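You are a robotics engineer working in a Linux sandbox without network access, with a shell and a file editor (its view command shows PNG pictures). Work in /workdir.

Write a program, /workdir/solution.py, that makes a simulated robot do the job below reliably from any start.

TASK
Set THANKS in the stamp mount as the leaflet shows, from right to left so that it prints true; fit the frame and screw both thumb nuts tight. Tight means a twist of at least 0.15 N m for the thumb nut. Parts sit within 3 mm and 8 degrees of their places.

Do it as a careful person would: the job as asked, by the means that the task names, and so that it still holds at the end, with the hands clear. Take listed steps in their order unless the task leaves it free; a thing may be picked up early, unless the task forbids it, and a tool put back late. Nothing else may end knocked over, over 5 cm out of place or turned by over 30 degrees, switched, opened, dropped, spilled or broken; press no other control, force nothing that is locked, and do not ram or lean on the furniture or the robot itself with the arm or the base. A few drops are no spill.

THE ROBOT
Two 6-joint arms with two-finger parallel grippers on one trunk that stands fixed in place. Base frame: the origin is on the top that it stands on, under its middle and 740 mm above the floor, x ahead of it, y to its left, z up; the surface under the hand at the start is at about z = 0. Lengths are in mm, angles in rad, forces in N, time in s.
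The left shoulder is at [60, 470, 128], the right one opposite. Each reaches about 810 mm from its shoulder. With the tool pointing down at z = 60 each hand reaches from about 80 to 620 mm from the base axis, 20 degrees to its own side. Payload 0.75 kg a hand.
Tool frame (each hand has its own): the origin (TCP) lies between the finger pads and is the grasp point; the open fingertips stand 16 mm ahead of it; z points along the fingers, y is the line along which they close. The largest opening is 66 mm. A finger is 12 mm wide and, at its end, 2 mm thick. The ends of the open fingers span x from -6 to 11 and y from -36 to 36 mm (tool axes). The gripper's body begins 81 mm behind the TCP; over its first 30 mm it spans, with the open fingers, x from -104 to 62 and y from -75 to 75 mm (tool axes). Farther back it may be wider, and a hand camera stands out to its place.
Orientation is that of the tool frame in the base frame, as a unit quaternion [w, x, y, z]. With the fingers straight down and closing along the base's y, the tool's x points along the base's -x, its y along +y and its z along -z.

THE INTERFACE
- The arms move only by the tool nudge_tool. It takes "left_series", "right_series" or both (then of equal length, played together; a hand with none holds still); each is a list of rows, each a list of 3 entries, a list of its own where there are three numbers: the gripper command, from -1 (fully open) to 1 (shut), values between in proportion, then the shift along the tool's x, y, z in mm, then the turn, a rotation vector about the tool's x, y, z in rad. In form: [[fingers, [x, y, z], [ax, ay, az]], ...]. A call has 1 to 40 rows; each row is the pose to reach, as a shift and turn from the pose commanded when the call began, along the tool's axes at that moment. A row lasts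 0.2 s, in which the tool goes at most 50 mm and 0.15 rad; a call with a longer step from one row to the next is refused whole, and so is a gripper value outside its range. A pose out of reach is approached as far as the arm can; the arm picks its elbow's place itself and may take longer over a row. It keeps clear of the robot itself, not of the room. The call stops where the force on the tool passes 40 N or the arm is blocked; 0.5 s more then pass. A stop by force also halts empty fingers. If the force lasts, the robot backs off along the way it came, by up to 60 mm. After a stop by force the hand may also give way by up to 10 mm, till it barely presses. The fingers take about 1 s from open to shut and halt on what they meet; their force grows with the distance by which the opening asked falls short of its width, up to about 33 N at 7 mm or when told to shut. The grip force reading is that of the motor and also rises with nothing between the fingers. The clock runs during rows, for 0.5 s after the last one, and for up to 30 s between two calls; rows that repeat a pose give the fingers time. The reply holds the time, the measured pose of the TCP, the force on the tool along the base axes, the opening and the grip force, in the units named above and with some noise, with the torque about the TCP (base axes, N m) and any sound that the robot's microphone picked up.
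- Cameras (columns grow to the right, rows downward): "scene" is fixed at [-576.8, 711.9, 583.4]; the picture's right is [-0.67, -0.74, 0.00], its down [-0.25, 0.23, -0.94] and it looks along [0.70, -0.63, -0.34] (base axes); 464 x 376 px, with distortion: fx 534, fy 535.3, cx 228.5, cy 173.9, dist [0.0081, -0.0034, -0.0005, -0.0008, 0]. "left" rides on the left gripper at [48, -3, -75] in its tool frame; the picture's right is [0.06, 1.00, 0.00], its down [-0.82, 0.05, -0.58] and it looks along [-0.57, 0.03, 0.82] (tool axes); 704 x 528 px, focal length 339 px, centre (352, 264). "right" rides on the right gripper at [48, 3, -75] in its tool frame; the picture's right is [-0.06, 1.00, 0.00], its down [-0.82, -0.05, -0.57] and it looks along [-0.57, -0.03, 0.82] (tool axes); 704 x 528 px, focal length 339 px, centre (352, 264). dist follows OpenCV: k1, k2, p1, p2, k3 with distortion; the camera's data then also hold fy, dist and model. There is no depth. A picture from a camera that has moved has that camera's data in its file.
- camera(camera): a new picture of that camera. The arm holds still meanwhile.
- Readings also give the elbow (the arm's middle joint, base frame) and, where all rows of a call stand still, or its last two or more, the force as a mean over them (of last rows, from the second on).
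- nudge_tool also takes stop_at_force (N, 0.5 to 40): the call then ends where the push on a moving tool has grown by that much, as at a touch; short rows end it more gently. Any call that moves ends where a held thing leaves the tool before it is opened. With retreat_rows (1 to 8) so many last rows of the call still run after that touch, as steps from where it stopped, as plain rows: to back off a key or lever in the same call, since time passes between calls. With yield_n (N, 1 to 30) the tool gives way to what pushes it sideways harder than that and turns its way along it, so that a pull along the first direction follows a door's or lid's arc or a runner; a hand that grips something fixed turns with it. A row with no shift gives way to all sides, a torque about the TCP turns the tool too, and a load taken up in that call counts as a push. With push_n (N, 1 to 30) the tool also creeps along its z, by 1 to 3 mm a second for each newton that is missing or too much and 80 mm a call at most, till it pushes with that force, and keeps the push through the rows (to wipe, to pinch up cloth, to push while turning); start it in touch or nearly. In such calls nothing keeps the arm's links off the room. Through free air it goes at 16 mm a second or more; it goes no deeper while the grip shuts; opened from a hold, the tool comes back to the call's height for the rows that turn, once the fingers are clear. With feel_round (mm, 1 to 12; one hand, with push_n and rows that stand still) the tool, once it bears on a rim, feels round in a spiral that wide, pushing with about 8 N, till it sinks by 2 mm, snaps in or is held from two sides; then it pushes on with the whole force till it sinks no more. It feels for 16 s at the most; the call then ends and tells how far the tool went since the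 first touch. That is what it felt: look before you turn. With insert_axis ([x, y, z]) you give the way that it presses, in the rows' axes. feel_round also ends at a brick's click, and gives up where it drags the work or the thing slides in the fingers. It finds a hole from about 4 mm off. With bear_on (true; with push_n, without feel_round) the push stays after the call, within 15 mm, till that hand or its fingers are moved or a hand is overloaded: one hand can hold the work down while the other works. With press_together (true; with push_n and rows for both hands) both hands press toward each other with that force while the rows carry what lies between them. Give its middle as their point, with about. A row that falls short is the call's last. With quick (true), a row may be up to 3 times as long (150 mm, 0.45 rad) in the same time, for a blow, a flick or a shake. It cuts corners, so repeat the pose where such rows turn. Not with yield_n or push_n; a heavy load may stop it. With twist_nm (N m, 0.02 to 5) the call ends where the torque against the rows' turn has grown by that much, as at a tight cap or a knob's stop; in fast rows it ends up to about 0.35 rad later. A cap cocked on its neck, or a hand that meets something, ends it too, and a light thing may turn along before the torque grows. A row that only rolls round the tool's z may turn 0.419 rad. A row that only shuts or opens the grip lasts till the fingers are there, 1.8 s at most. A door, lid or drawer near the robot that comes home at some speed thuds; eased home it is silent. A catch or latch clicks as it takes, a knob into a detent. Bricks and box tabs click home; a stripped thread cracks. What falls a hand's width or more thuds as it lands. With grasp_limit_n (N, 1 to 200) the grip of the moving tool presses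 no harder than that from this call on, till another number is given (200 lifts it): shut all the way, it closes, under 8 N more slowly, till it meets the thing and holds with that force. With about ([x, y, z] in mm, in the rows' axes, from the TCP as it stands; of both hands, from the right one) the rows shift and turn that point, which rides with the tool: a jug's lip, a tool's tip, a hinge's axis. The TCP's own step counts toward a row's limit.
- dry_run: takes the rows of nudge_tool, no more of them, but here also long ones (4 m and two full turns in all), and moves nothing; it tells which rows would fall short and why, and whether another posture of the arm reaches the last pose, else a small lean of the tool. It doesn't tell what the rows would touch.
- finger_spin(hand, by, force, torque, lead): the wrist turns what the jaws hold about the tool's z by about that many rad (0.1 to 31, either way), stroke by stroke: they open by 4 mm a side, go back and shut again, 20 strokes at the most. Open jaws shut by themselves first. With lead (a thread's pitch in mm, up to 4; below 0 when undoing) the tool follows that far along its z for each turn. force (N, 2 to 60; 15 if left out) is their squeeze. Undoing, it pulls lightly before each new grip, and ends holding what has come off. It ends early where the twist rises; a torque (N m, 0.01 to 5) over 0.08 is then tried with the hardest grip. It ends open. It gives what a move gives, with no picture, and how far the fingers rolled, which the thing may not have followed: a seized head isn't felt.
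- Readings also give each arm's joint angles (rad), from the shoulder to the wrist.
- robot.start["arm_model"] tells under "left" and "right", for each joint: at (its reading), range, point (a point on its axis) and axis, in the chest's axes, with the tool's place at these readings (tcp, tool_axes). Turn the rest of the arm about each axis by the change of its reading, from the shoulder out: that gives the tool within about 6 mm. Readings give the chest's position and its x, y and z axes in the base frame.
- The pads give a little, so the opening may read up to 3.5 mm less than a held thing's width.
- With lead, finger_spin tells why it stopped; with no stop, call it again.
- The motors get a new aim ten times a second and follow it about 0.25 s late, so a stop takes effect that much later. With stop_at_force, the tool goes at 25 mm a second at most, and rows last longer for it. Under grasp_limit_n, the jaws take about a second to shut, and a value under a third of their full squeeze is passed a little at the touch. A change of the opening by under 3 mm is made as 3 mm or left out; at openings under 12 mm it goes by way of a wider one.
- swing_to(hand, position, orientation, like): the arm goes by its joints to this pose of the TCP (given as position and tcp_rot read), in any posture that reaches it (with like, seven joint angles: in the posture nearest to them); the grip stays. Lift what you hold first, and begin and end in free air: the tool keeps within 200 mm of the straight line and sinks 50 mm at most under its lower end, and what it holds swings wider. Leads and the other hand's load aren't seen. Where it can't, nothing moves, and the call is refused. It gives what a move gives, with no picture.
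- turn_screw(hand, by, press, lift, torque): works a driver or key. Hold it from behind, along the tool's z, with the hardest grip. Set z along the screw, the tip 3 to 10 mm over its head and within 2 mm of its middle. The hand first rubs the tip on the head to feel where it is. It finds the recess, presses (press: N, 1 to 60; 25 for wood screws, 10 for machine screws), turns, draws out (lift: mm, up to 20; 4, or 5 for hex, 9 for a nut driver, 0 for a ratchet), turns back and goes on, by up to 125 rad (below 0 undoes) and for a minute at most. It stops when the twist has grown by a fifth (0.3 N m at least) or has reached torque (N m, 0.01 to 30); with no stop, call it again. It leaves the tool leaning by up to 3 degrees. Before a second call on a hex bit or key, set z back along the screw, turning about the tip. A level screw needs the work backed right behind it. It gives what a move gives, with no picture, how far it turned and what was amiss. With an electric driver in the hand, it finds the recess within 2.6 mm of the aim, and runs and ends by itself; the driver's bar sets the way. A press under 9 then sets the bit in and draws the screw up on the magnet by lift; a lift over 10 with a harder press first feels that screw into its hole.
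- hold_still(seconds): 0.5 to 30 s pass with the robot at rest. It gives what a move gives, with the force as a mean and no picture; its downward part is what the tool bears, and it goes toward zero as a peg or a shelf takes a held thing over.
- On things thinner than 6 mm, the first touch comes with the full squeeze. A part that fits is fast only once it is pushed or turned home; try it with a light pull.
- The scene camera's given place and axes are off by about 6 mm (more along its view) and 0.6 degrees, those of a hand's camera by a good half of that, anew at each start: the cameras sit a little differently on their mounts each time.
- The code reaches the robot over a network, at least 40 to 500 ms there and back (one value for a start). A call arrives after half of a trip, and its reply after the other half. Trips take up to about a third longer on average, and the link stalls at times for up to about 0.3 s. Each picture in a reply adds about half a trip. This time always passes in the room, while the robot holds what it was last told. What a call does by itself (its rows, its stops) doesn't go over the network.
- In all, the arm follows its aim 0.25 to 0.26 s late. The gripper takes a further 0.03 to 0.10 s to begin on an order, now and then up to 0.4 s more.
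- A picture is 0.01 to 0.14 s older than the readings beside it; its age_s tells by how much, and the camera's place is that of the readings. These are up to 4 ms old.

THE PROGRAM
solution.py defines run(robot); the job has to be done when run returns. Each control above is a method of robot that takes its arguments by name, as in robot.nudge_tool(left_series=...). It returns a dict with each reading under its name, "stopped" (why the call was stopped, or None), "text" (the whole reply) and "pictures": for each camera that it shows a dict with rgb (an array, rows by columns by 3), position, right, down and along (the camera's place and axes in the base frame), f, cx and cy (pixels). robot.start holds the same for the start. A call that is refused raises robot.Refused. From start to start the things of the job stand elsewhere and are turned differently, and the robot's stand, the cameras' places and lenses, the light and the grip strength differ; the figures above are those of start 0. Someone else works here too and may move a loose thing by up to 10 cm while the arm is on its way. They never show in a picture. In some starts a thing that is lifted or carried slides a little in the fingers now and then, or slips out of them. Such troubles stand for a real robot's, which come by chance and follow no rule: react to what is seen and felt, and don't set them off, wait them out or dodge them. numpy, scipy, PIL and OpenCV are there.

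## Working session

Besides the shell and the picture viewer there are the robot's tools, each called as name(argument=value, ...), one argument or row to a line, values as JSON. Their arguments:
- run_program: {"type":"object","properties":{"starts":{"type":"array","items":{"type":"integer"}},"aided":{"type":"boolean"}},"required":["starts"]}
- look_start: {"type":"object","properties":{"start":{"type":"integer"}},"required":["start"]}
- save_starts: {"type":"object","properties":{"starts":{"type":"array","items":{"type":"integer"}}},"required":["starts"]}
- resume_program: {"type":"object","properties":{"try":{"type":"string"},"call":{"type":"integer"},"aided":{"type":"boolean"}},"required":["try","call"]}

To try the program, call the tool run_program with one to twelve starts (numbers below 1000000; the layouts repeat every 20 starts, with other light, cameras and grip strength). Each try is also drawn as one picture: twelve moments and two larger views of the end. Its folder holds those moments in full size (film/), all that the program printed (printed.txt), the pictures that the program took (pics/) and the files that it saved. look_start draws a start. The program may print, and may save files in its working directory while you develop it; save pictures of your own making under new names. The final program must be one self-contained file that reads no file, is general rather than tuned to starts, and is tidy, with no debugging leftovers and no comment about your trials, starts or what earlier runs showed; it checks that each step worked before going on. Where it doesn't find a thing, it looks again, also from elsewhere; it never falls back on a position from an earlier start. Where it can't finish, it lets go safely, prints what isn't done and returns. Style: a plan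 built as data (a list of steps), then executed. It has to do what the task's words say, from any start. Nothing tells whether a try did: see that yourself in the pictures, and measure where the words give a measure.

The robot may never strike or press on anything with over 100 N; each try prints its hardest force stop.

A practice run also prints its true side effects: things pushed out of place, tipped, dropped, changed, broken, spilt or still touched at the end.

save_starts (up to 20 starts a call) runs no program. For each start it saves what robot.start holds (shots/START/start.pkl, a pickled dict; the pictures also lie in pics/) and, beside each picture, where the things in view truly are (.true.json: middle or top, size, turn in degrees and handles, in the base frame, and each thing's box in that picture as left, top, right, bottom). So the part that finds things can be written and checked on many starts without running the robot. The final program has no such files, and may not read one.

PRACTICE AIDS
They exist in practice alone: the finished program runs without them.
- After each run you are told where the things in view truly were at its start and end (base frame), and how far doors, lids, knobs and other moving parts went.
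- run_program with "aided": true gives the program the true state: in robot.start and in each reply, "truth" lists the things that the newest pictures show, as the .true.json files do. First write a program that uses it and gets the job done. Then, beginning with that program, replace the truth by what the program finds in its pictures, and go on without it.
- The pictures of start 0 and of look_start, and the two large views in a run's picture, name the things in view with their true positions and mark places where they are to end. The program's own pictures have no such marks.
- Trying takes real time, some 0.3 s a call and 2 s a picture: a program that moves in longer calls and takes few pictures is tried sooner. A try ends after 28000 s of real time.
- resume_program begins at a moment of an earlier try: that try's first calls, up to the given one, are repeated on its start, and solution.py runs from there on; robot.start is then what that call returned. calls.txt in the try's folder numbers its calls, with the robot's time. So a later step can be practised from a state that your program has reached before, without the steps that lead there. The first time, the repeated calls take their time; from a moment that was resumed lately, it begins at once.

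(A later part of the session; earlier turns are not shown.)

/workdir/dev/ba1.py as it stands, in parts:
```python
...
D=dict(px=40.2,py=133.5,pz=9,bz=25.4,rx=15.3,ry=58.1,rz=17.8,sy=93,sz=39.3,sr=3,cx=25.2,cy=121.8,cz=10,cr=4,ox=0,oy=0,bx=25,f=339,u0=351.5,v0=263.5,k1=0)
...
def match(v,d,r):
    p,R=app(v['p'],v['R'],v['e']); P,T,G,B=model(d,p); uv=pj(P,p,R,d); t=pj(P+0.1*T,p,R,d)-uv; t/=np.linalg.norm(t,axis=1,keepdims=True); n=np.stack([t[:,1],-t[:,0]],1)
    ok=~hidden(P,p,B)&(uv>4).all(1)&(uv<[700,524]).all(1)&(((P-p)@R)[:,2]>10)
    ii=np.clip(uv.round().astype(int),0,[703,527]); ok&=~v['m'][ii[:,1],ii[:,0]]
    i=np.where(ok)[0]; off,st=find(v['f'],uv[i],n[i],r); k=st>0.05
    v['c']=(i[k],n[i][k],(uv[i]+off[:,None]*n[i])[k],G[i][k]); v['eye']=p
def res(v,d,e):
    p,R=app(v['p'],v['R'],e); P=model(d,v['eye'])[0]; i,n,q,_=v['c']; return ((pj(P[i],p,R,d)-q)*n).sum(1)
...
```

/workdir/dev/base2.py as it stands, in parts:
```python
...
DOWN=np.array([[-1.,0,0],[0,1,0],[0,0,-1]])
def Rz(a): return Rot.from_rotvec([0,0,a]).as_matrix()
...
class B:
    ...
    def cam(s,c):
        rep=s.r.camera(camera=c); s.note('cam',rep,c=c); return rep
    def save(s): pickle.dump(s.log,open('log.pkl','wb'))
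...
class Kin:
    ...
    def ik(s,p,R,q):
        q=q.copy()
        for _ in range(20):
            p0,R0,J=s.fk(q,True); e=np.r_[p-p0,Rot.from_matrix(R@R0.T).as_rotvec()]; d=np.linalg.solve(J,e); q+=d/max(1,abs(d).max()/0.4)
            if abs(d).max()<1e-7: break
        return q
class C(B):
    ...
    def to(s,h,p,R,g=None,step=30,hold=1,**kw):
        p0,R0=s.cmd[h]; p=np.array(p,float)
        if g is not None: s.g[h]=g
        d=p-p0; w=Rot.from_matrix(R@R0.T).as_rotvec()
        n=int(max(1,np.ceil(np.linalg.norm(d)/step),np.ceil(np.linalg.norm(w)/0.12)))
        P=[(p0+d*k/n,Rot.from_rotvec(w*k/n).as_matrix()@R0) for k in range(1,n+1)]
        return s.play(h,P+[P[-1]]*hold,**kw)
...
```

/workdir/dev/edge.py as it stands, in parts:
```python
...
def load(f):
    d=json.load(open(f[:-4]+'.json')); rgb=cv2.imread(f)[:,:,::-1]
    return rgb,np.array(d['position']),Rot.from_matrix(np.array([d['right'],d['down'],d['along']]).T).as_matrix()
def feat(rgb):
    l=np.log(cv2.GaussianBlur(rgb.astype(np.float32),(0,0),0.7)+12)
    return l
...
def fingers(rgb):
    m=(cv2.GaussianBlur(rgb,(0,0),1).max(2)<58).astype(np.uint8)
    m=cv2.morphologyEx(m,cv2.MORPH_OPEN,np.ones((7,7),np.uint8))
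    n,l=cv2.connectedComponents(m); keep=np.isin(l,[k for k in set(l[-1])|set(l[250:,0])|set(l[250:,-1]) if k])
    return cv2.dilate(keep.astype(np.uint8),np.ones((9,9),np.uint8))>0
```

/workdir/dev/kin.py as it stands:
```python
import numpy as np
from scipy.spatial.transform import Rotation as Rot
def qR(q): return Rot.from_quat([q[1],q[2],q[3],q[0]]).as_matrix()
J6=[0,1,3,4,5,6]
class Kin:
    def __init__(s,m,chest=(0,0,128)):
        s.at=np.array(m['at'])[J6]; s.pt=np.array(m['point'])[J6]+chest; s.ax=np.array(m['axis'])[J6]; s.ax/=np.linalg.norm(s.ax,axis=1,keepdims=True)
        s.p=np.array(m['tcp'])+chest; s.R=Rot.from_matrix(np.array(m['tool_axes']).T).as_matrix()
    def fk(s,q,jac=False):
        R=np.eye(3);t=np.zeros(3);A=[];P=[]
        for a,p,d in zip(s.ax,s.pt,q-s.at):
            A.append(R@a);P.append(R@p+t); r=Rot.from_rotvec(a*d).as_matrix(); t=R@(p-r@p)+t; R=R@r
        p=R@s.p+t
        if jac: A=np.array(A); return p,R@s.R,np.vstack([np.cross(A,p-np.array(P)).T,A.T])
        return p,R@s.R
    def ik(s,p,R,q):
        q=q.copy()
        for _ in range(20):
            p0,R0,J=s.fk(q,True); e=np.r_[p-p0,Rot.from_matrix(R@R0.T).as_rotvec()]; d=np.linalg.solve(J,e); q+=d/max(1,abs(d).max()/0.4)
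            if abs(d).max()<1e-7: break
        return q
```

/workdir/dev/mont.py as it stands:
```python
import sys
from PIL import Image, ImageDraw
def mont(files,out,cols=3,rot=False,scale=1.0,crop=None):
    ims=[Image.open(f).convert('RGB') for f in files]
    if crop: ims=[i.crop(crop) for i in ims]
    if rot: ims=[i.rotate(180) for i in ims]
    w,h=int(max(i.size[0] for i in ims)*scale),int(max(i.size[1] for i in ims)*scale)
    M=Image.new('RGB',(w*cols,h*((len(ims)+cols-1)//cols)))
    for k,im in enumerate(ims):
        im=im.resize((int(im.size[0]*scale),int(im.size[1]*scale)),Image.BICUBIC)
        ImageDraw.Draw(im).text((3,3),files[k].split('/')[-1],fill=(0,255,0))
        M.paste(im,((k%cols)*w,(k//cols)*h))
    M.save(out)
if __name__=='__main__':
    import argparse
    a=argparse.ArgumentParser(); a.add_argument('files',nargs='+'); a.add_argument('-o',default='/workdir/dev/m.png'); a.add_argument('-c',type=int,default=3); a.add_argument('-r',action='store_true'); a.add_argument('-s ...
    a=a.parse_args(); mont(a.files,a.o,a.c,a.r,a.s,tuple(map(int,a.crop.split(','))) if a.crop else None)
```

```bash
cd /workdir; ls runs; cat > dev/tri.py <<'E'
import sys,pickle,glob; sys.path.insert(0,'dev')
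from kin import *
np.set_printoptions(suppress=True,linewidth=200)
st=pickle.load(open('shots/18/start.pkl','rb')); K=Kin(st['arm_model']['right'])
L=[(kw,r) for k,kw,r in pickle.load(open(sorted(glob.glob('runs/*start18/log.pkl'))[-1],'rb')) if k=='nudge' and kw.get('tag')]
q0=None
for n,(kw,r) in enumerate(L):
    q=np.array(r['right_joint angles'])[J6]; p,R=np.array(r['right_position']),qR(r['right_tcp_rot']); pf,Rf,J=K.fk(q,True)
    W=np.diag([1/.05]*3+[1/.0008]*3); e=np.r_[p-pf,Rot.from_matrix(R@Rf.T).as_rotvec()]
    q=q+np.linalg.lstsq(np.vstack([W@J,np.eye(6)/.0004]),np.r_[W@e,np.zeros(6)],rcond=None)[0]
    if q0 is None: q0=kw['tag'][1]
    if n%2==0 or n>50: print(kw['tag'][0],r['time_s'],p,'q',((q-q0)*1000).round(1),'s',((kw['tag'][1]-q)*1000).round(1),r['right_ft_force'],r['right_moment'])
E
python3 dev/tri.py
```

```text
002_start0
003_start0
004_start18
005_start18
tri 54.5 [336.1 -69.6  84.6] q [-0.3  3.6 -2.2 -2.7  3.9  3.9] s [ 0.3 -3.6  2.2  2.7 -3.9 -3.9] [0.6, 1.0, 0.8] [-0.18, 0.17, 0.0]
tri 56.5 [335.3 -69.5  84.3] q [ 0.5  4.1 -2.1 -1.1  5.6  4. ] s [ 1.9  3.9  7.7  3.5 -2.4 -1.6] [1.6, 0.5, 2.9] [0.02, -0.07, 0.02]
tri 58.5 [332.7 -69.6  80.6] q [3.1 8.6 3.2 3.  5.2 5.9] s [ 1.7  7.4  8.   1.8  1.2 -1.1] [2.0, 1.9, 3.6] [0.04, -0.13, 0.05]
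tri 60.5 [329.6 -72.   75. ] q [ 5.7 15.9 10.7  3.1 11.   9.6] s [ 1.5  8.1  6.1  4.1 -1.4 -2.4] [1.9, 2.5, 3.3] [-0.16, 0.13, -0.02]
tri 62.5 [326.8 -72.2  70.3] q [ 8.6 25.  11.9  7.3 15.5 11.3] s [ 1.   7.  10.5  2.3 -2.7 -1.7] [1.6, 1.2, 2.9] [0.09, -0.01, 0.0]
tri 64.5 [324.  -74.3  64.5] q [ 9.4 31.3 22.1 11.1 15.4 13.4] s [ 2.6  8.7  5.9  0.9  0.6 -1.4] [2.3, 2.2, 3.8] [-0.03, 0.0, 0.02]
tri 66.5 [323.7 -75.3  63.7] q [ 9.  35.4 18.3 10.4 24.6 13.1] s [  0.6  -3.4   4.1  -0.8 -11.8  -3.5] [-6.6, -10.7, -0.9] [0.0, 0.08, -0.05]
tri 68.6 [325.8 -74.3  64.4] q [ 9.1 35.4 15.5  4.1 18.7 11.3] s [ -1.9 -11.4   1.3   3.1  -9.1  -4.1] [-2.6, -5.7, -0.8] [-0.04, 0.12, 0.01]
tri 70.6 [328.1 -72.2  65.5] q [ 8.2 34.7 12.4  2.7  7.8 10.1] s [ -3.4 -18.7  -1.2   2.1  -1.4  -5.3] [1.4, 3.0, -1.8] [-0.14, 0.15, -0.06]
tri 72.6 [329.8 -71.6  67.4] q [ 5.9 34.6  5.5  2.8 10.9  8. ] s [ -3.5 -26.6   0.1  -0.4  -7.7  -5.6] [-3.8, -3.1, -5.0] [0.12, 0.02, -0.05]
tri 74.6 [332.8 -71.   69.2] q [ 2.4 33.3  1.4  0.4  6.4  5.9] s [ -2.4 -33.3  -1.4  -0.4  -6.4  -5.9] [-2.8, -1.5, -6.2] [0.24, -0.09, -0.04]
tri 76.5 [336. -69.  74.] q [  0.6  31.1 -11.9  -2.8   8.8   3.8] s [ -3.  -39.1   6.3   0.4 -12.   -6.2] [3.2, 4.6, -3.1] [-0.15, 0.21, -0.04]
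tri 78.5 [339.5 -67.   81.5] q [ -2.1  17.1 -14.   -4.9  -3.1  -6.1] s [ -2.7 -33.1   2.8   0.1  -3.3   1.3] [3.0, 5.7, -3.1] [0.08, 0.02, -0.05]
tri 80.5 [342.  -67.   87.1] q [ -6.4   9.6 -20.6  -4.9   0.4 -10.1] s [ -0.8 -33.6   3.8  -2.3 -10.    2.9] [-1.6, -2.1, -6.0] [0.26, -0.08, -0.09]
tri 82.6 [344.7 -67.1  91. ] q [ -8.3   2.9 -22.6 -11.8  -2.9 -10.1] s [ -1.3 -34.9   0.2   2.2  -9.9   0.5] [2.6, 2.9, -3.4] [-0.16, 0.2, -0.03]
tri 84.6 [346.9 -64.5  97.4] q [ -9.9  -3.7 -32.9  -9.5  -4.8 -11.1] s [ -2.1 -36.3   4.9  -2.5 -11.2  -0.9] [3.5, 5.0, -2.4] [-0.15, 0.16, -0.03]
tri 86.6 [347.8 -64.   98.1] q [-10.5  -4.7 -33.4  -9.9  -8.4 -11.2] s [  0.9 -27.3  11.    0.3  -4.4   1.6] [3.3, 6.1, -0.7] [0.17, -0.1, -0.01]
tri 88.6 [344.2 -65.4  94.7] q [ -6.7  -5.5 -21.1  -8.6  -8.6  -7.8] s [ -0.5 -18.5   4.3   1.4  -1.    0.6] [4.4, 5.5, -1.1] [0.03, -0.05, 0.02]
tri 90.6 [342.7 -65.9  93.5] q [ -6.4  -5.9 -16.4  -4.7  -8.5  -5.8] s [  1.6 -10.1   5.2  -0.1   2.1   1. ] [2.9, 4.9, 1.9] [0.16, -0.18, -0.02]
tri 92.6 [339.8 -66.7  91.8] q [ -2.6  -6.1 -10.3  -4.3  -5.2  -3.2] s [ 0.2 -1.9  4.7  1.9  2.   0.8] [2.2, 2.7, 1.6] [0.08, -0.03, -0.02]
tri 94.6 [337.9 -68.5  89.7] q [-1.4 -5.6 -4.1 -4.4 -1.2 -0.8] s [1.4 5.6 4.1 4.4 1.2 0.8] [1.9, 4.4, 3.8] [-0.2, 0.15, 0.05]
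tri 96.6 [335.7 -68.6  86.4] q [ 1.6  0.7 -3.5 -3.   3.4  2.9] s [ 0.8  7.3  9.1  5.4 -0.2 -0.5] [1.5, 0.9, 2.7] [0.01, -0.02, 0.02]
tri 98.6 [332.9 -69.2  81.3] q [ 2.8 10.2 -1.8  4.   9.2  3.4] s [ 2.   5.8 13.   0.8 -2.8  1.4] [-0.1, -0.1, 1.8] [0.23, -0.12, -0.02]
tri 100.7 [329.7 -71.5  75.1] q [ 5.9 17.9  6.8  3.4 13.8  5.8] s [ 1.3  6.1 10.   3.8 -4.2  1.4] [-0.4, -1.7, 1.5] [0.24, -0.09, 0.01]
tri 102.7 [326.5 -72.7  71. ] q [10.2 21.3 15.7  3.3 13.9  9.9] s [-0.6 10.7  6.7  6.3 -1.1 -0.3] [1.3, 1.3, 3.9] [0.1, -0.02, -0.01]
tri 104.7 [324.1 -73.2  64.6] q [10.7 32.9 19.  10.7 14.3 10.1] s [1.3 7.1 9.  1.3 1.7 1.9] [2.2, 1.1, 2.8] [0.12, -0.03, 0.02]
hold 107.2 [323.8 -73.7  63.6] q [10.7 34.6 19.5 10.5 16.  10.1] s [1.3 5.4 8.5 1.5 0.  1.9] [-0.7, -0.1, 2.6] [0.2, -0.13, -0.01]
hold 109.8 [323.5 -74.   63. ] q [10.8 35.2 20.8 10.6 16.  10.2] s [ 1.2  4.8  7.2  1.4 -0.   1.8] [-1.2, -0.9, 2.8] [0.19, -0.06, 0.02]
hold 112.4 [323.1 -74.6  62.4] q [10.7 35.6 22.4 11.  17.3 10.1] s [ 1.3  4.4  5.6  1.  -1.3  1.9] [-1.1, -1.9, 2.1] [0.13, -0.06, 0.0]
hold 115.0 [322.9 -74.8  61.9] q [10.9 36.6 22.5 10.7 17.9 10.2] s [ 1.1  3.4  5.5  1.3 -1.9  1.8] [-1.8, -2.3, 1.5] [0.1, -0.03, 0.02]
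hold 117.6 [322.6 -74.9  61.3] q [11.2 37.5 23.1 10.8 18.   9.9] s [ 0.8  2.5  4.9  1.2 -2.   2.1] [-2.1, -2.9, 1.7] [0.1, -0.04, 0.04]
hold 120.2 [322.4 -75.   60.9] q [11.4 38.2 23.4 10.9 18.2 10. ] s [ 0.6  1.8  4.6  1.1 -2.2  2. ] [-0.8, -3.0, 0.4] [0.11, -0.03, 0.01]
hold 122.8 [322.5 -75.1  60.6] q [11.5 38.3 24.3 10.3 17.3 10. ] s [ 0.5  1.7  3.7  1.7 -1.3  2. ] [-1.8, -1.7, 1.3] [0.09, -0.06, -0.01]
hold 125.4 [322.4 -75.2  60.2] q [11.5 38.9 24.6 10.4 17.4 10. ] s [ 0.5  1.1  3.4  1.6 -1.4  2. ] [-1.0, -2.0, 0.5] [0.06, -0.03, 0.0]
dith 131.0 [335.8 -69.2  77.6] q [ 0.2 19.9 -5.3 -1.5  3.8 -0.9] s [ -0.2 -19.9   5.3   1.5  -3.8   0.9] [1.0, 1.1, -2.4] [0.17, 0.02, -0.03]
hold 135.6 [335.8 -69.1  78.4] q [ 0.3 18.5 -5.7 -1.5  4.1 -0.9] s [ -0.3 -18.5   5.7   1.5  -4.1   0.9] [1.5, 1.0, -1.8] [0.14, 0.0, -0.02]
dith 141.2 [336.3 -68.9  79.9] q [-0.2 17.6 -9.5 -1.8  7.4  0.9] s [ -1.5 -15.7   6.2   1.8  -6.   -2.6] [5.4, 7.5, 0.9] [-0.18, 0.21, -0.02]
hold 145.8 [336.2 -69.   80. ] q [-0.1 16.9 -8.7 -1.8  7.1  0.9] s [ -1.6 -15.    5.4   1.8  -5.8  -2.6] [3.2, 3.8, -0.1] [-0.06, 0.11, -0.03]
dith 151.4 [336.9 -68.6  81.3] q [ -1.1  16.  -11.6  -1.4   7.5  -0.6] s [ -2.3 -12.1   5.    1.4  -4.9  -2.8] [0.7, 0.0, -2.6] [0.2, -0.06, -0.02]
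hold 156.0 [336.7 -68.7  81.8] q [ -0.8  15.7 -12.8  -1.6  10.5   0.8] s [ -2.6 -11.8   6.2   1.6  -7.8  -4.2] [-0.2, -0.7, -1.8] [0.11, -0.08, 0.02]
dith 161.8 [336.  -68.7  80.4] q [-0.2 14.1 -5.2  0.2  2.2 -0.8] s [  0.2 -14.1   5.2  -0.2  -2.2   0.8] [0.5, 1.3, -2.0] [0.2, -0.04, -0.01]
hold 166.3 [335.9 -69.3  80.9] q [-0.2 14.  -6.9 -1.3  7.2 -0.7] s [  0.2 -14.    6.9   1.3  -7.2   0.7] [-0.6, 0.5, -1.2] [0.07, 0.03, -0.02]
dith 172.0 [333.3 -70.2  78.5] q [ 3.2 13.   3.1 -1.4  5.1  1. ] s [ -1.5 -15.    0.2   1.4  -6.4   0.7] [-1.1, -1.7, -3.1] [0.13, 0.01, -0.02]
hold 176.5 [333.6 -69.6  79.6] q [ 3.6 11.8  1.4 -1.8  4.   1.1] s [ -1.9 -13.8   1.8   1.8  -5.3   0.6] [-0.1, 0.4, -2.1] [0.01, 0.07, -0.02]
```

```bash
cd /workdir; cat > dev/ba2.py <<'E'
import sys,glob,pickle; sys.path.insert(0,'dev')
from ba1 import *
D.update({'px': 39.937, 'py': 132.939, 'pz': 9.227, 'bz': 25.088, 'rx': 15.472, 'ry': 57.857, 'rz': 17.704, 'sy': 92.187, 'sz': 40.049, 'sr': 2.923, 'cx': 25.034, 'cy': 121.051, 'cz': 10.331, 'cr': 3.671})
def gn(fun,x,it,fs):
    for _ in range(it):
        r=fun(x); J=np.stack([(fun(x+1e-4*e)-r)/1e-4 for e in np.eye(len(x))],1); w=1/(1+(r/fs)**2); x=x-np.linalg.solve(J.T@(w[:,None]*J)+1e-6*np.eye(len(x)),J.T@(w*r))
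    return x
def fitv(v,e0):
    v['e']=e0.copy()
    for r in(20,14,10,8,5,3,2,2):
        match(v,D,r); v['e']=gn(lambda e:np.r_[res(v,D,e),(e-e0)*0.1],v['e'],3,r/4)
    x=res(v,D,v['e']); v['q']=(abs(x)<0.7).mean(); v['N']=(abs(x)<0.7).sum()
def joint(W,D,free,its=4):
    for it in range(its):
        H=np.zeros((len(free)+6*len(W),)*2);g=np.zeros(len(H));a=[]
        for k,v in enumerate(W):
            match(v,D,2); r=res(v,D,v['e']); a.append(r)
            J=np.stack([(res(v,{**D,n:D[n]+1e-4},v['e'])-r)/1e-4 for n in free]+[(res(v,D,v['e']+1e-4*e)-r)/1e-4 for e in np.eye(6)],1)
            w=1/(1+(r/0.3)**2); ix=np.r_[np.arange(len(free)),len(free)+6*k+np.arange(6)]; H[np.ix_(ix,ix)]+=J.T@(w[:,None]*J); g[ix]+=J.T@(w*r)
        d=-np.linalg.solve(H+1e-6*np.eye(len(H)),g)
        for n,x in zip(free,d): D[n]+=x
        for k,v in enumerate(W): v['e']=v['e']+d[len(free)+6*k:][:6]
    print({k:round(float(D[k]),3) for k in free},np.median(abs(np.concatenate(a))))
if __name__=='__main__':
    fs=sorted(glob.glob(sys.argv[1]+'/pics/*_right.png'))[1:22]
    V=[];e0=np.array([0,0,0,-3,3,0.])
    for f in fs:
        rgb,p,R=load(f); v=dict(n=f[-13:-10],rgb=rgb,f=feat(rgb),m=fingers(rgb),p=p-[335,-70,0],R=R); V.append(v)
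        fitv(v,e0); print(v['n'],v['N'],v['q'].round(2),v['e'][:3].round(1),np.degrees(v['e'][3:]/100).round(2))
        if len(V)==1: e0=v['e']*[0,0,1,1,1,1]
    W=[v for v in V if v['q']>0.7]
    joint(W,D,['f','u0','v0','k1','ox','oy'],8)
    joint(W,D,N,8)
    for v in W: print(v['n'],v['e'][:3].round(1),np.degrees(v['e'][3:]/100).round(2))
E
time python3 dev/ba2.py runs/005_start18;  P=runs/005_start18/pics; F=($(ls $P/*_right.png $P/*_left.png | sort)); python3 dev/mont.py -c 7 ${F[@]:23:35} -o dev/m2.png -s 0.9 --crop 200,0,500,300
```

```text
004 445 0.78 [-0.6 -3.9  6.7] [-1.05  0.51  4.94]
006 421 0.9 [-0.4 -3.8  7.1] [-1.03  0.6   4.97]
008 249 0.92 [-0.5 -3.9  7.5] [-0.89  0.7   4.95]
010 318 0.93 [ 0.2 -3.7  6.7] [-1.19  0.64  5.01]
013 261 0.87 [-1.3  3.1  5.7] [-2.72  0.7   4.5 ]
015 455 0.83 [-0.5 -4.2  7. ] [-1.06  0.43  4.97]
018 335 0.8 [ 4.1 -4.7  7.4] [-1.08  0.29  4.96]
020 387 0.79 [ 4.3 -4.2  7.9] [-0.97  0.56  4.94]
022 457 0.84 [ 4.4 -3.9  8.3] [-0.88  0.66  4.92]
025 271 0.9 [ 4.4 -4.5  7.5] [-1.19  0.2   4.97]
027 419 0.81 [-0.5 -3.5  7. ] [-1.    0.53  4.97]
030 318 0.86 [-1.1  1.5  5.3] [-1.05  0.21  5.01]
032 347 0.78 [-0.4  1.6  4.7] [-1.17  0.23  5.  ]
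034 348 0.83 [-1.1 -0.8  5.9] [-1.18  0.61  4.96]
037 228 0.84 [ 1.4 -3.9  7.9] [-1.1   1.11  5.  ]
039 168 0.83 [ 0.5 -4.3  8.1] [-1.13  0.87  5.08]
041 159 0.83 [ 1.5 -4.7  7.3] [-1.17  0.89  5.05]
044 265 0.85 [ 1.2 -4.3  8.6] [-1.32  1.01  4.97]
046 315 0.93 [ 5.6 -4.5  8.3] [-1.18  0.75  4.97]
049 366 0.92 [ 5.6 -4.1  9.6] [-1.15  1.03  4.94]
051 457 0.84 [-0.6 -3.9  6.8] [-1.06  0.41  4.96]
{'f': 335.309, 'u0': 351.296, 'v0': 265.354, 'k1': -0.001, 'ox': -0.257, 'oy': 0.016} 0.2304860651493081
{'px': 39.89, 'py': 132.854, 'pz': 8.796, 'bz': 24.623, 'rx': 15.343, 'ry': 57.641, 'rz': 17.726, 'sy': 91.978, 'sz': 39.901, 'sr': 2.768, 'cx': 24.874, 'cy': 120.857, 'cz': 10.006, 'cr': 3.704, 'ox': -0.239, 'oy': 0.003, 'bx': 25.098, 'f': 337.804, 'u0': 351.549, 'v0': 265.777, 'k1': -0.001} 0.1844805926084599
004 [ 0.5 -3.7  6.2] [-1.1   0.44  4.98]
006 [ 0.3 -3.7  6.6] [-1.04  0.48  4.98]
008 [ 0.7 -3.7  7.8] [-0.84  0.91  4.91]
010 [ 1.  -4.4  6.6] [-1.02  0.62  5.1 ]
013 [-2.   3.7  5. ] [-2.74  0.05  4.49]
015 [ 0.5 -4.   6.6] [-1.11  0.36  4.99]
018 [ 5.5 -3.9  7. ] [-0.87  0.8   4.98]
020 [ 5.6 -3.6  7.4] [-0.79  1.14  4.95]
022 [ 5.5 -3.   7.8] [-0.72  1.17  4.94]
025 [ 5.7 -4.2  6.9] [-0.87  0.73  5.01]
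027 [ 0.3 -3.4  6.5] [-1.03  0.45  5.  ]
030 [0.3 0.7 4.6] [-1.26  0.75  5.03]
032 [1.2 0.2 4.4] [-1.2   0.85  5.01]
034 [-0.1 -2.   6.1] [-1.15  0.75  5.1 ]
037 [ 2.  -4.5  7.3] [-0.94  0.85  5.08]
039 [ 1.1 -3.7  7.1] [-1.21  0.54  4.94]
041 [ 1.7 -4.7  6.7] [-1.25  0.56  5.03]
044 [ 1.9 -4.4  6.3] [-1.31  0.42  4.99]
046 [ 6.1 -3.6  8.5] [-1.1   1.04  4.99]
049 [ 5.9 -3.2  9.3] [-1.02  1.24  4.97]
051 [ 0.5 -3.7  6.3] [-1.1   0.37  4.99]
real	0m28.644s
user	0m27.984s
sys	0m0.810s
```

View /workdir/dev/m2.png

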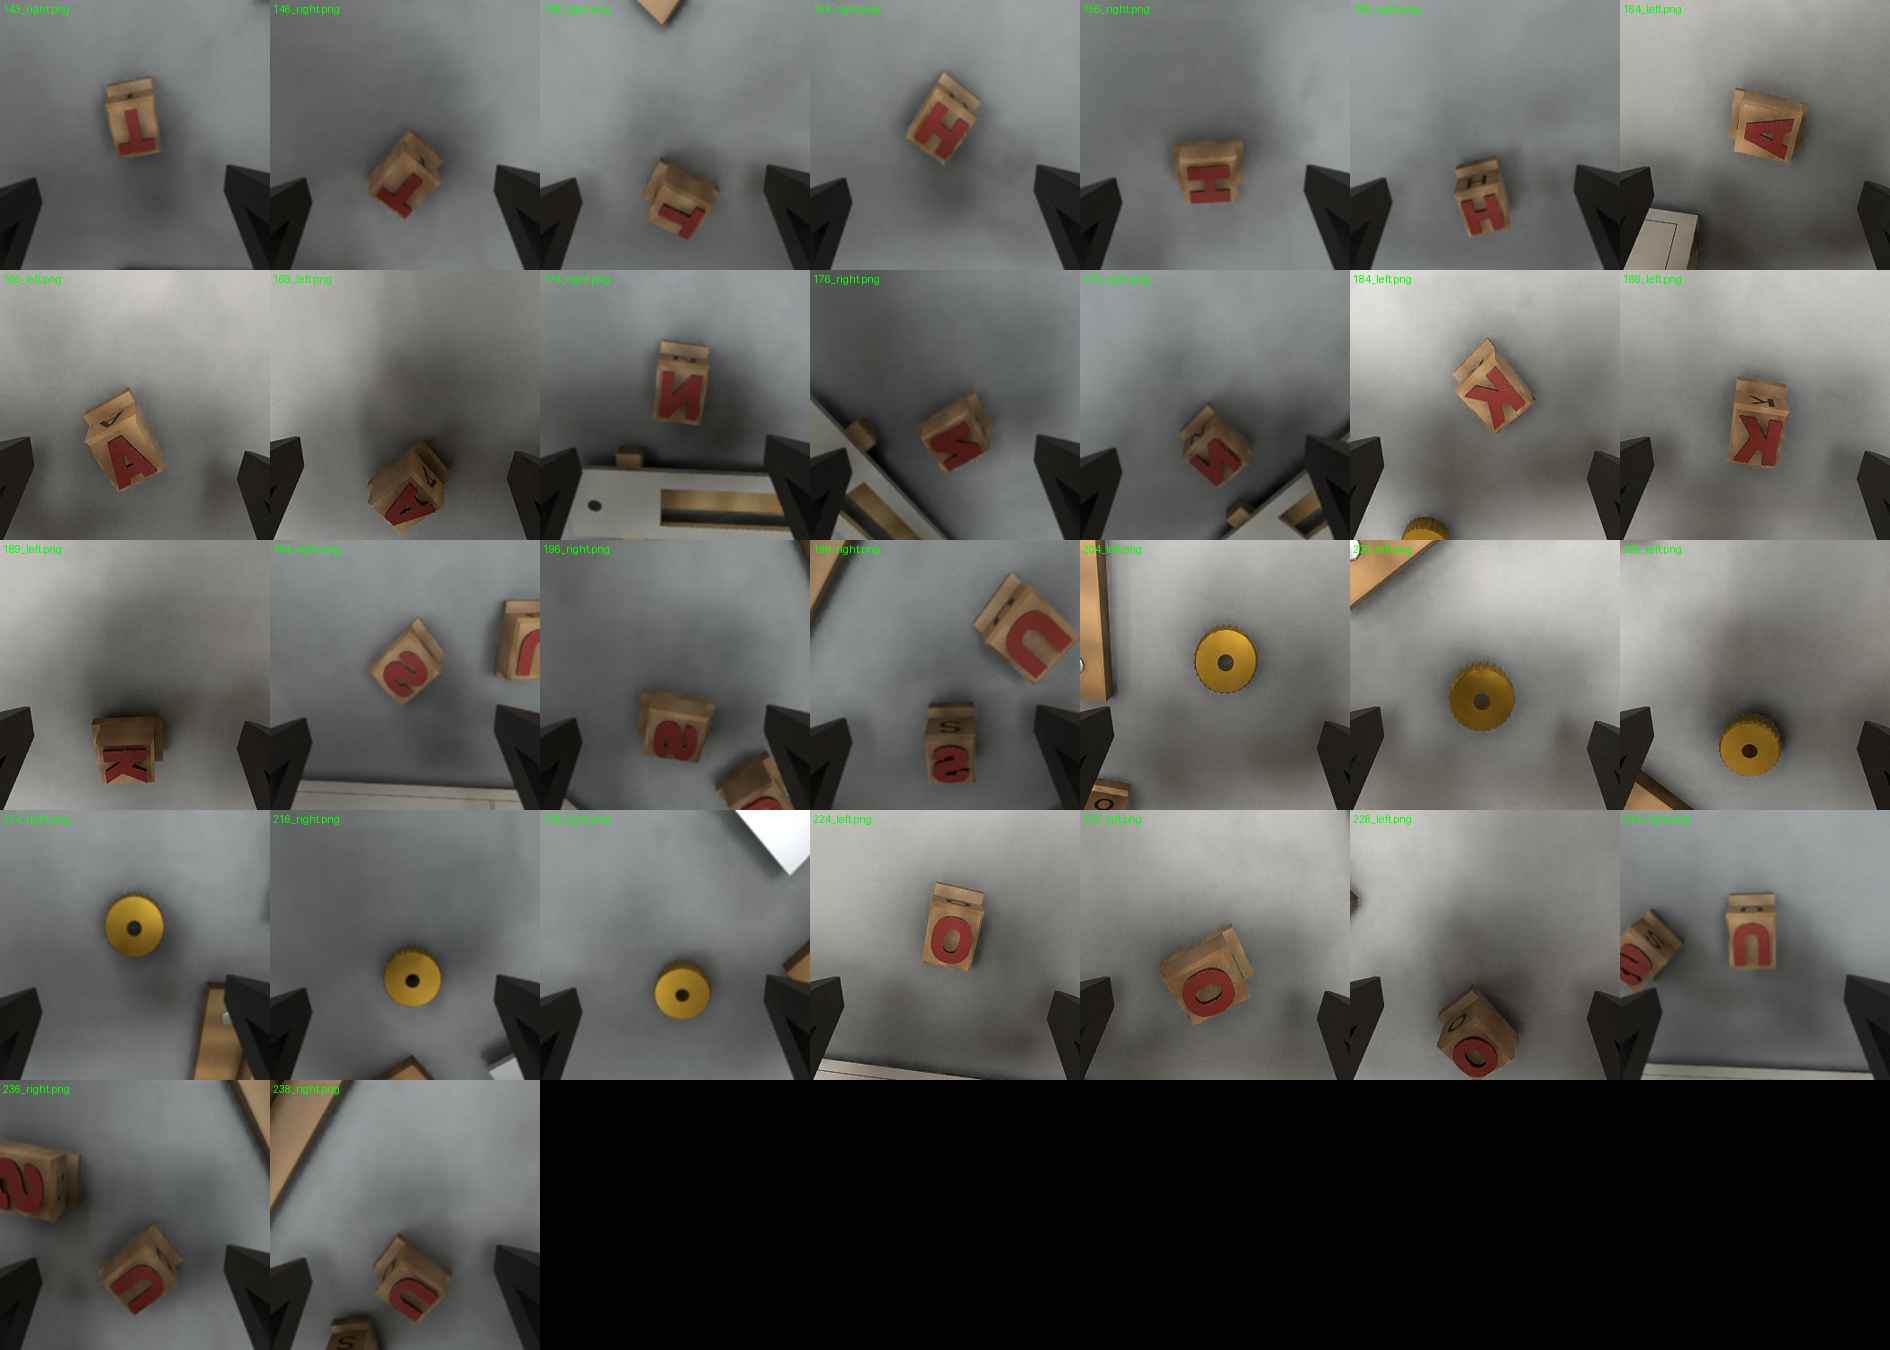

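```bash
cd /workdir
cat > dev/hid.py <<'E'
import sys,glob,pickle; sys.path.insert(0,'dev')
from ba2 import *
from kin import *
np.set_printoptions(suppress=True,linewidth=200)
for run,s,intr in(('003_start0',0,dict(f=341.5,u0=351.4,v0=266.8,ox=0,oy=0)),('005_start18',18,dict(f=336.5,u0=351.4,v0=265.5,ox=-.25,oy=0))):
    D.update(intr); D.update(bz=25,pz=9.1)
    st=pickle.load(open(f'shots/{s}/start.pkl','rb')); K=Kin(st['arm_model']['right'])
    _,p,R=load(f'shots/{s}/pics/000_right.png'); pt,Rt=K.p,K.R; pc,Rc=Rt.T@(p-pt),Rt.T@R; print(pc,Rc.round(3))
    fs=sorted(glob.glob(f'runs/{run}/pics/*_right.png'))[1:]; fs=fs[:22]+(fs[36:] if s==0 else [])
    V=[];e0=np.array([0,0,0,-3,3,0.]);q=K.at
    for f in fs:
        rgb,p,R=load(f); v=dict(n=f[-13:-10],rgb=rgb,f=feat(rgb),m=fingers(rgb),p=p-[335,-70,0],R=R)
        Rt=R@Rc.T; pt=p-Rt@pc; q=q.copy(); q[5]=0.9-np.arctan2(-Rt[1,0],-Rt[0,0]); q=K.ik(pt,Rt,q); v['j']=q
        fitv(v,e0)
        if not V: e0=v['e']*[0,0,1,1,1,1]
        r=res(v,D,v['e']); J=np.stack([(res(v,D,v['e']+1e-4*e)-r)/1e-4 for e in np.eye(6)],1); w=1/(1+(r/0.3)**2); v['H']=J.T@(w[:,None]*J)
        if v['q']>0.7 and v['N']>200: V.append(v)
    pickle.dump((K,pc,Rc,[{k:v[k] for k in('n','p','R','e','H','j')} for v in V]),open(f'dev/hid{s}.pkl','wb'))
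E
python3 dev/hid.py; cat > dev/hid2.py <<'E'
import sys,pickle; sys.path.insert(0,'dev')
from kin import *
from scipy.optimize import least_squares
np.set_printoptions(suppress=True,linewidth=200)
for s in(0,18):
    K,pc,Rc,V=pickle.load(open(f'dev/hid{s}.pkl','rb'))
    def pred(x,q):
        p,R,J=K.fk(q,True); g=J[2]/500
        p,R=K.fk(q+x[:6]/100+x[12:18]/100*g); return p+R@(pc+x[6:9]),R@Rot.from_rotvec(x[9:12]/100).as_matrix()@Rc
    def err(x,v):
        p,R=pred(x,v['j']); pt=v['p']+v['e'][:3]+[335,-70,0]+np.r_[x[18:20],0]; Rt=Rot.from_rotvec(v['e'][3:]/100).as_matrix()@v['R']
        return np.r_[p-pt,Rot.from_matrix(R@Rt.T).as_rotvec()*100]
    sg=np.r_[[1,2,2,5,5,8],[3]*3,[.6]*3,[2]*6,.5,.5]
    def f(x): return np.r_[np.concatenate([np.linalg.cholesky(np.linalg.inv(np.linalg.inv(v['H'])*4+np.diag([.3]*3+[.15]*3)**2)).T@err(x,v) for v in V[:26]]),x/sg]
    r=least_squares(f,np.zeros(20)); print(s,r.x.round(2)); print(np.sqrt(np.diag(np.linalg.inv(r.jac.T@r.jac))).round(2))
    for v in V[:26]: print(v['n'],v['j'].round(2),err(r.x,v).round(2),np.sqrt(np.diag(np.linalg.inv(v['H']))).round(2))
E
python3 dev/hid2.py
```

```text
[ 47.49638487   3.04308286 -74.57863683] [[-0.059 -0.817 -0.573]
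 [ 0.998 -0.048 -0.034]
 [ 0.    -0.574  0.819]]
[ 47.72300722   2.6422061  -74.00076573] [[-0.059 -0.817 -0.573]
 [ 0.998 -0.048 -0.036]
 [ 0.002 -0.574  0.819]]
0 [-1.16  2.49 -0.35  0.57  3.9  -0.08  1.41  4.32 -5.01  0.03 -0.92 -0.08 -0.    1.    1.64  0.92 -1.18  0.   -2.12  0.12]
[0.1  0.39 0.5  0.09 0.23 0.61 0.19 0.34 0.82 0.11 0.11 0.6  2.   0.28 0.98 1.39 1.81 2.   0.4  0.41]
003 [ 0.97  0.45  1.25 -0.    1.45  0.97] [ 0.53 -0.1  -0.23  0.08  0.19 -0.05] [0.44 0.36 0.13 0.14 0.22 0.05]
006 [ 0.93  0.53  1.23 -0.    1.39  0.93] [ 0.3  -0.33 -0.36  0.02  0.08 -0.07] [0.34 0.24 0.09 0.1  0.21 0.04]
008 [ 0.82  0.38  1.58 -0.    1.21  0.82] [-0.24 -0.03 -0.2  -0.15  0.09  0.07] [0.42 0.34 0.21 0.23 0.33 0.09]
011 [ 1.    0.8   0.82 -0.    1.52  1.  ] [-0.49 -0.55  0.02  0.12 -0.26 -0.13] [0.38 0.3  0.19 0.17 0.28 0.06]
013 [ 1.14  0.38  1.61 -0.31  1.07  1.27] [-0.63  3.65 -2.22 -1.63 -1.14 -1.19] [0.3  0.52 0.33 0.23 0.29 0.15]
015 [ 0.97  0.46  1.3  -0.    1.37  0.97] [ 0.34  0.12  0.05  0.    0.12 -0.06] [0.33 0.28 0.11 0.12 0.19 0.05]
018 [ 0.97  0.48  1.29 -0.    1.36 -0.6 ] [ 0.79  0.54  0.25 -0.03  0.21 -0.03] [0.51 0.37 0.27 0.2  0.31 0.07]
020 [ 0.89  0.37  1.59 -0.    1.2  -0.68] [ 0.34  0.    0.03 -0.01  0.18  0.09] [0.32 0.19 0.19 0.11 0.23 0.04]
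022 [ 0.79  0.23  1.8  -0.    1.14 -0.78] [ 0.14  0.19  0.08 -0.23  0.26  0.12] [0.38 0.12 0.25 0.1  0.26 0.05]
025 [ 1.02  0.66  1.06 -0.    1.42 -0.56] [ 0.54  0.04  0.53  0.14  0.13 -0.1 ] [0.4  0.39 0.21 0.22 0.28 0.09]
027 [ 0.97  0.51  1.27 -0.    1.39  0.97] [ 0.16 -0.01  0.17  0.05  0.17 -0.06] [0.29 0.24 0.1  0.1  0.18 0.04]
039 [1.03 0.48 1.37 0.   1.32 1.61] [-0.18  0.79 -0.14 -0.   -0.06 -0.11] [0.28 0.28 0.18 0.13 0.2  0.08]
049 [ 1.05  0.24  1.85 -0.    1.08 -0.74] [-1.24 -0.51  1.64 -0.19 -0.11  0.  ] [0.39 0.18 0.41 0.14 0.34 0.07]
052 [ 0.93  0.14  2.03 -0.    0.99 -0.86] [-0.34  1.15  0.35 -0.24  0.23  0.02] [0.25 0.13 0.36 0.11 0.22 0.07]
054 [ 1.21  0.27  1.74 -0.    1.13  0.99] [-1.46  2.51  0.53 -0.1   0.06 -0.04] [0.33 1.51 0.68 0.41 0.3  0.5 ]
092 [0.95 0.61 1.15 0.   1.37 0.74] [ 0.16 -0.27 -0.08  0.05  0.03 -0.05] [0.3  0.23 0.09 0.11 0.21 0.04]
095 [0.94 0.63 1.12 0.   1.39 0.73] [ 0.1  -0.09 -0.    0.    0.05 -0.04] [0.32 0.24 0.09 0.12 0.23 0.04]
099 [0.94 0.64 1.09 0.   1.41 0.72] [ 0.13 -0.28 -0.23  0.03  0.04 -0.04] [0.33 0.26 0.09 0.13 0.23 0.05]
102 [0.94 0.64 1.11 0.   1.4  0.72] [ 0.18 -0.23  0.16  0.02  0.1  -0.07] [0.31 0.23 0.09 0.12 0.23 0.04]
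106 [0.94 0.64 1.14 0.   1.39 0.73] [-0.26 -0.05  0.04  0.01 -0.02 -0.05] [0.28 0.21 0.08 0.11 0.22 0.04]
109 [0.95 0.62 1.17 0.   1.38 0.73] [-0.29 -0.22  0.14  0.04 -0.08  0.01] [0.26 0.21 0.09 0.11 0.21 0.04]
112 [0.96 0.61 1.2  0.   1.36 0.74] [ 0.02 -0.2   0.08  0.01  0.01  0.  ] [0.27 0.21 0.09 0.11 0.21 0.05]
116 [0.95 0.6  1.19 0.   1.37 0.74] [-0.01 -0.14  0.04  0.05  0.02  0.02] [0.27 0.21 0.08 0.1  0.2  0.04]
119 [0.95 0.6  1.16 0.   1.38 0.73] [ 0.25 -0.47  0.03  0.04 -0.01 -0.05] [0.3  0.21 0.08 0.1  0.21 0.04]
122 [0.95 0.62 1.12 0.   1.39 0.73] [ 0.21 -0.49 -0.09  0.03  0.   -0.05] [0.32 0.23 0.08 0.11 0.22 0.04]
126 [0.96 0.64 1.09 0.   1.41 0.74] [ 0.13 -0.21  0.05  0.01 -0.06 -0.07] [0.33 0.27 0.1  0.14 0.23 0.04]Traceback (most recent call last):
  File "/workdir/dev/hid.py", line 14, in <module>
    fitv(v,e0)
    ~~~~^^^^^^
  File "/workdir/dev/ba2.py", line 11, in fitv
    match(v,D,r); v['e']=gn(lambda e:np.r_[res(v,D,e),(e-e0)*0.1],v['e'],3,r/4)
    ~~~~~^^^^^^^
  File "/workdir/dev/ba1.py", line 32, in match
    i=np.where(ok)[0]; off,st=find(v['f'],uv[i],n[i],r); k=st>0.05
                              ~~~~^^^^^^^^^^^^^^^^^^^^^
  File "/workdir/dev/edge.py", line 30, in find
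    pr=pr+cv2.remap(img,m[...,0],m[...,1],cv2.INTER_CUBIC,borderMode=cv2.BORDER_REPLICATE)/3
          ~~~~~~~~~^^^^^^^^^^^^^^^^^^^^^^^^^^^^^^^^^^^^^^^^^^^^^^^^^^^^^^^^^^^^^^^^^^^^^^^
cv2.error: OpenCV(4.12.0) /io/opencv/modules/imgproc/src/imgwarp.cpp:1703: error: (-215:Assertion failed) !_map1.empty() in function 'remap'

Traceback (most recent call last):
  File "/workdir/dev/hid2.py", line 6, in <module>
    K,pc,Rc,V=pickle.load(open(f'dev/hid{s}.pkl','rb'))
                          ~~~~^^^^^^^^^^^^^^^^^^^^^^^^
FileNotFoundError: [Errno 2] No such file or directory: 'dev/hid18.pkl'
```

```bash
cd /workdir; cat dev/base2.py > solution.py; cat >> solution.py <<'E'
def run(robot):
    b=C(robot)
    try: run2(robot,b)
    finally: b.save()
def run2(robot,b):
    h='right'; Y=Rz(np.pi/2)@DOWN; P=np.array([335,-135,100.])
    b.to('left',[250,330,250],DOWN)
    def shot(tag): b.cam(h); b.log[-1][1]['tag']=tag
    b.to(h,[335,-70,130],DOWN); shot('a')
    b.to(h,P,Y,hold=0)
    for k in range(8): shot('series')
    az=np.arctan2(P[1]+470,P[0]-60); rad=np.array([np.cos(az),np.sin(az),0]); tan=np.array([-rad[1],rad[0],0])
    for name,ax in(('pitch',tan),('roll',rad)):
        for a in (0.03,0.06,0.1,0.15,0.25,0.1,0.03,0,-0.03,-0.06,-0.1,-0.15,-0.25,-0.1,-0.03,0):
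            b.to(h,P,Rot.from_rotvec(ax*a).as_matrix()@Y,hold=3); shot((name,a))
    for a in (2.0,2.4,1.2,0.6,0,-0.6,-1.2,-1.57):
        b.to(h,[335,-70-30*np.sin(a),110],Rz(a)@DOWN,hold=3); shot(('yaw',a))
    b.to(h,[335,-70,100],DOWN)
    b.to(h,[335,-80,70],Y,g=1,hold=6); shot('shut')
    for z in (55,45,38,32,26,20,14):
        r=b.to(h,[335,-80,z],Y,hold=3); shot(('press',z,r['right_position'],r['right_ft_force'],r['right_moment']))
    for d in ([3,0],[6,0],[0,0],[-3,0],[-6,0],[0,0],[0,3],[0,6],[0,0],[0,-3],[0,-6],[0,0]):
        r=b.to(h,[335+d[0],-80+d[1],14],Y,hold=3); shot(('side',d,r['right_position'],r['right_ft_force'],r['right_moment']))
    b.to(h,[335,-80,100],Y)
E
cat > dev/an3.py <<'E'
import sys,glob,pickle; sys.path.insert(0,'dev')
from ba2 import *
np.set_printoptions(suppress=True,linewidth=200)
L=[(kw,r['pictures']['right']) for k,kw,r in pickle.load(open(sys.argv[1]+'/log.pkl','rb')) if k=='cam']
V=[];e0=np.array([0,0,0,-3,3,0.])
for kw,P in L:
    rgb=P['rgb']; v=dict(tag=kw['tag'],age=P['age_s'],f=feat(rgb),m=fingers(rgb),p=P['position']-[335,-70,0],R=Rot.from_matrix(np.array([P['right'],P['down'],P['along']]).T).as_matrix()); V.append(v)
    fitv(v,e0)
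    if len(V)==1: fitv(v,v['e']); e0=v['e']*[0,0,1,1,1,1]
    if len(V)==2: e0=v['e']
W=[v for v in V if v['q']>0.7]
joint(W,D,['f','u0','v0','ox','oy'],6)
for v in V: print(v['N'],v['p'].round(1),np.degrees(Rot.from_matrix(v['R']@V[1]['R'].T).as_rotvec()).round(2),'e',v['e'][:3].round(1),np.degrees(v['e'][3:]/100).round(2),v['tag'])
E
```

```text
(no output)
```

run_program(
  starts=[3],
)

```text
start 3: the program ran to its end; ended at 125 s after 134 calls; force stops 0; side effects: none; picture: runs/006_start3/film.png
truly, at the start (base frame, mm): letter t block middle [249.0, 147.0, 14.0], turned 49.0 degrees; letter h block middle [286.0, -309.0, 14.0], turned 45.0 degrees; letter a block middle [443.0, -146.0, 14.0], turned -134.0 degrees; letter n block middle [387.0, -350.0, 14.0], turned 82.0 degrees; letter k block middle [394.0, 3.0, 14.0], turned 159.0 degrees; letter s block middle [237.0, -225.0, 14.0], turned -171.0 degrees; metal frame middle [237.0, -70.0, 14.0], turned -90.0 degrees; thumb nut middle [159.0, 9.0, 6.0], turned 86.0 degrees; thumb nut middle [337.0, -263.0, 6.0], turned 27.0 degrees; letter o block middle [439.0, 60.0, 14.0], turned -94.0 degrees; stamp mount middle [335.0, -70.0, 20.0], turned -90.0 degrees; letter u block middle [435.0, -96.0, 14.0], turned -87.0 degrees; frame rest middle [237.0, -70.0, 6.0], turned -90.0 degrees; leaflet middle [602.0, -64.0, 133.0], turned -96.0 degrees
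truly, at the end (base frame, mm): letter t block middle [249.0, 147.0, 14.0], turned 49.0 degrees; letter h block middle [286.0, -309.0, 14.0], turned 45.0 degrees; letter a block middle [443.0, -146.0, 14.0], turned -134.0 degrees; letter n block middle [387.0, -350.0, 14.0], turned 82.0 degrees; letter k block middle [394.0, 3.0, 14.0], turned 159.0 degrees; letter s block middle [237.0, -225.0, 14.0], turned -171.0 degrees; metal frame middle [237.0, -70.0, 14.0], turned -90.0 degrees; thumb nut middle [159.0, 9.0, 6.0], turned 86.0 degrees; thumb nut middle [337.0, -263.0, 6.0], turned 27.0 degrees; stamp mount middle [335.0, -71.0, 20.0], turned -90.0 degrees; letter u block middle [435.0, -96.0, 14.0], turned -87.0 degrees; frame rest middle [237.0, -70.0, 6.0], turned -90.0 degrees; letter o block middle [439.0, 60.0, 14.0], turned -94.0 degrees; leaflet middle [602.0, -64.0, 133.0], turned -96.0 degrees
```

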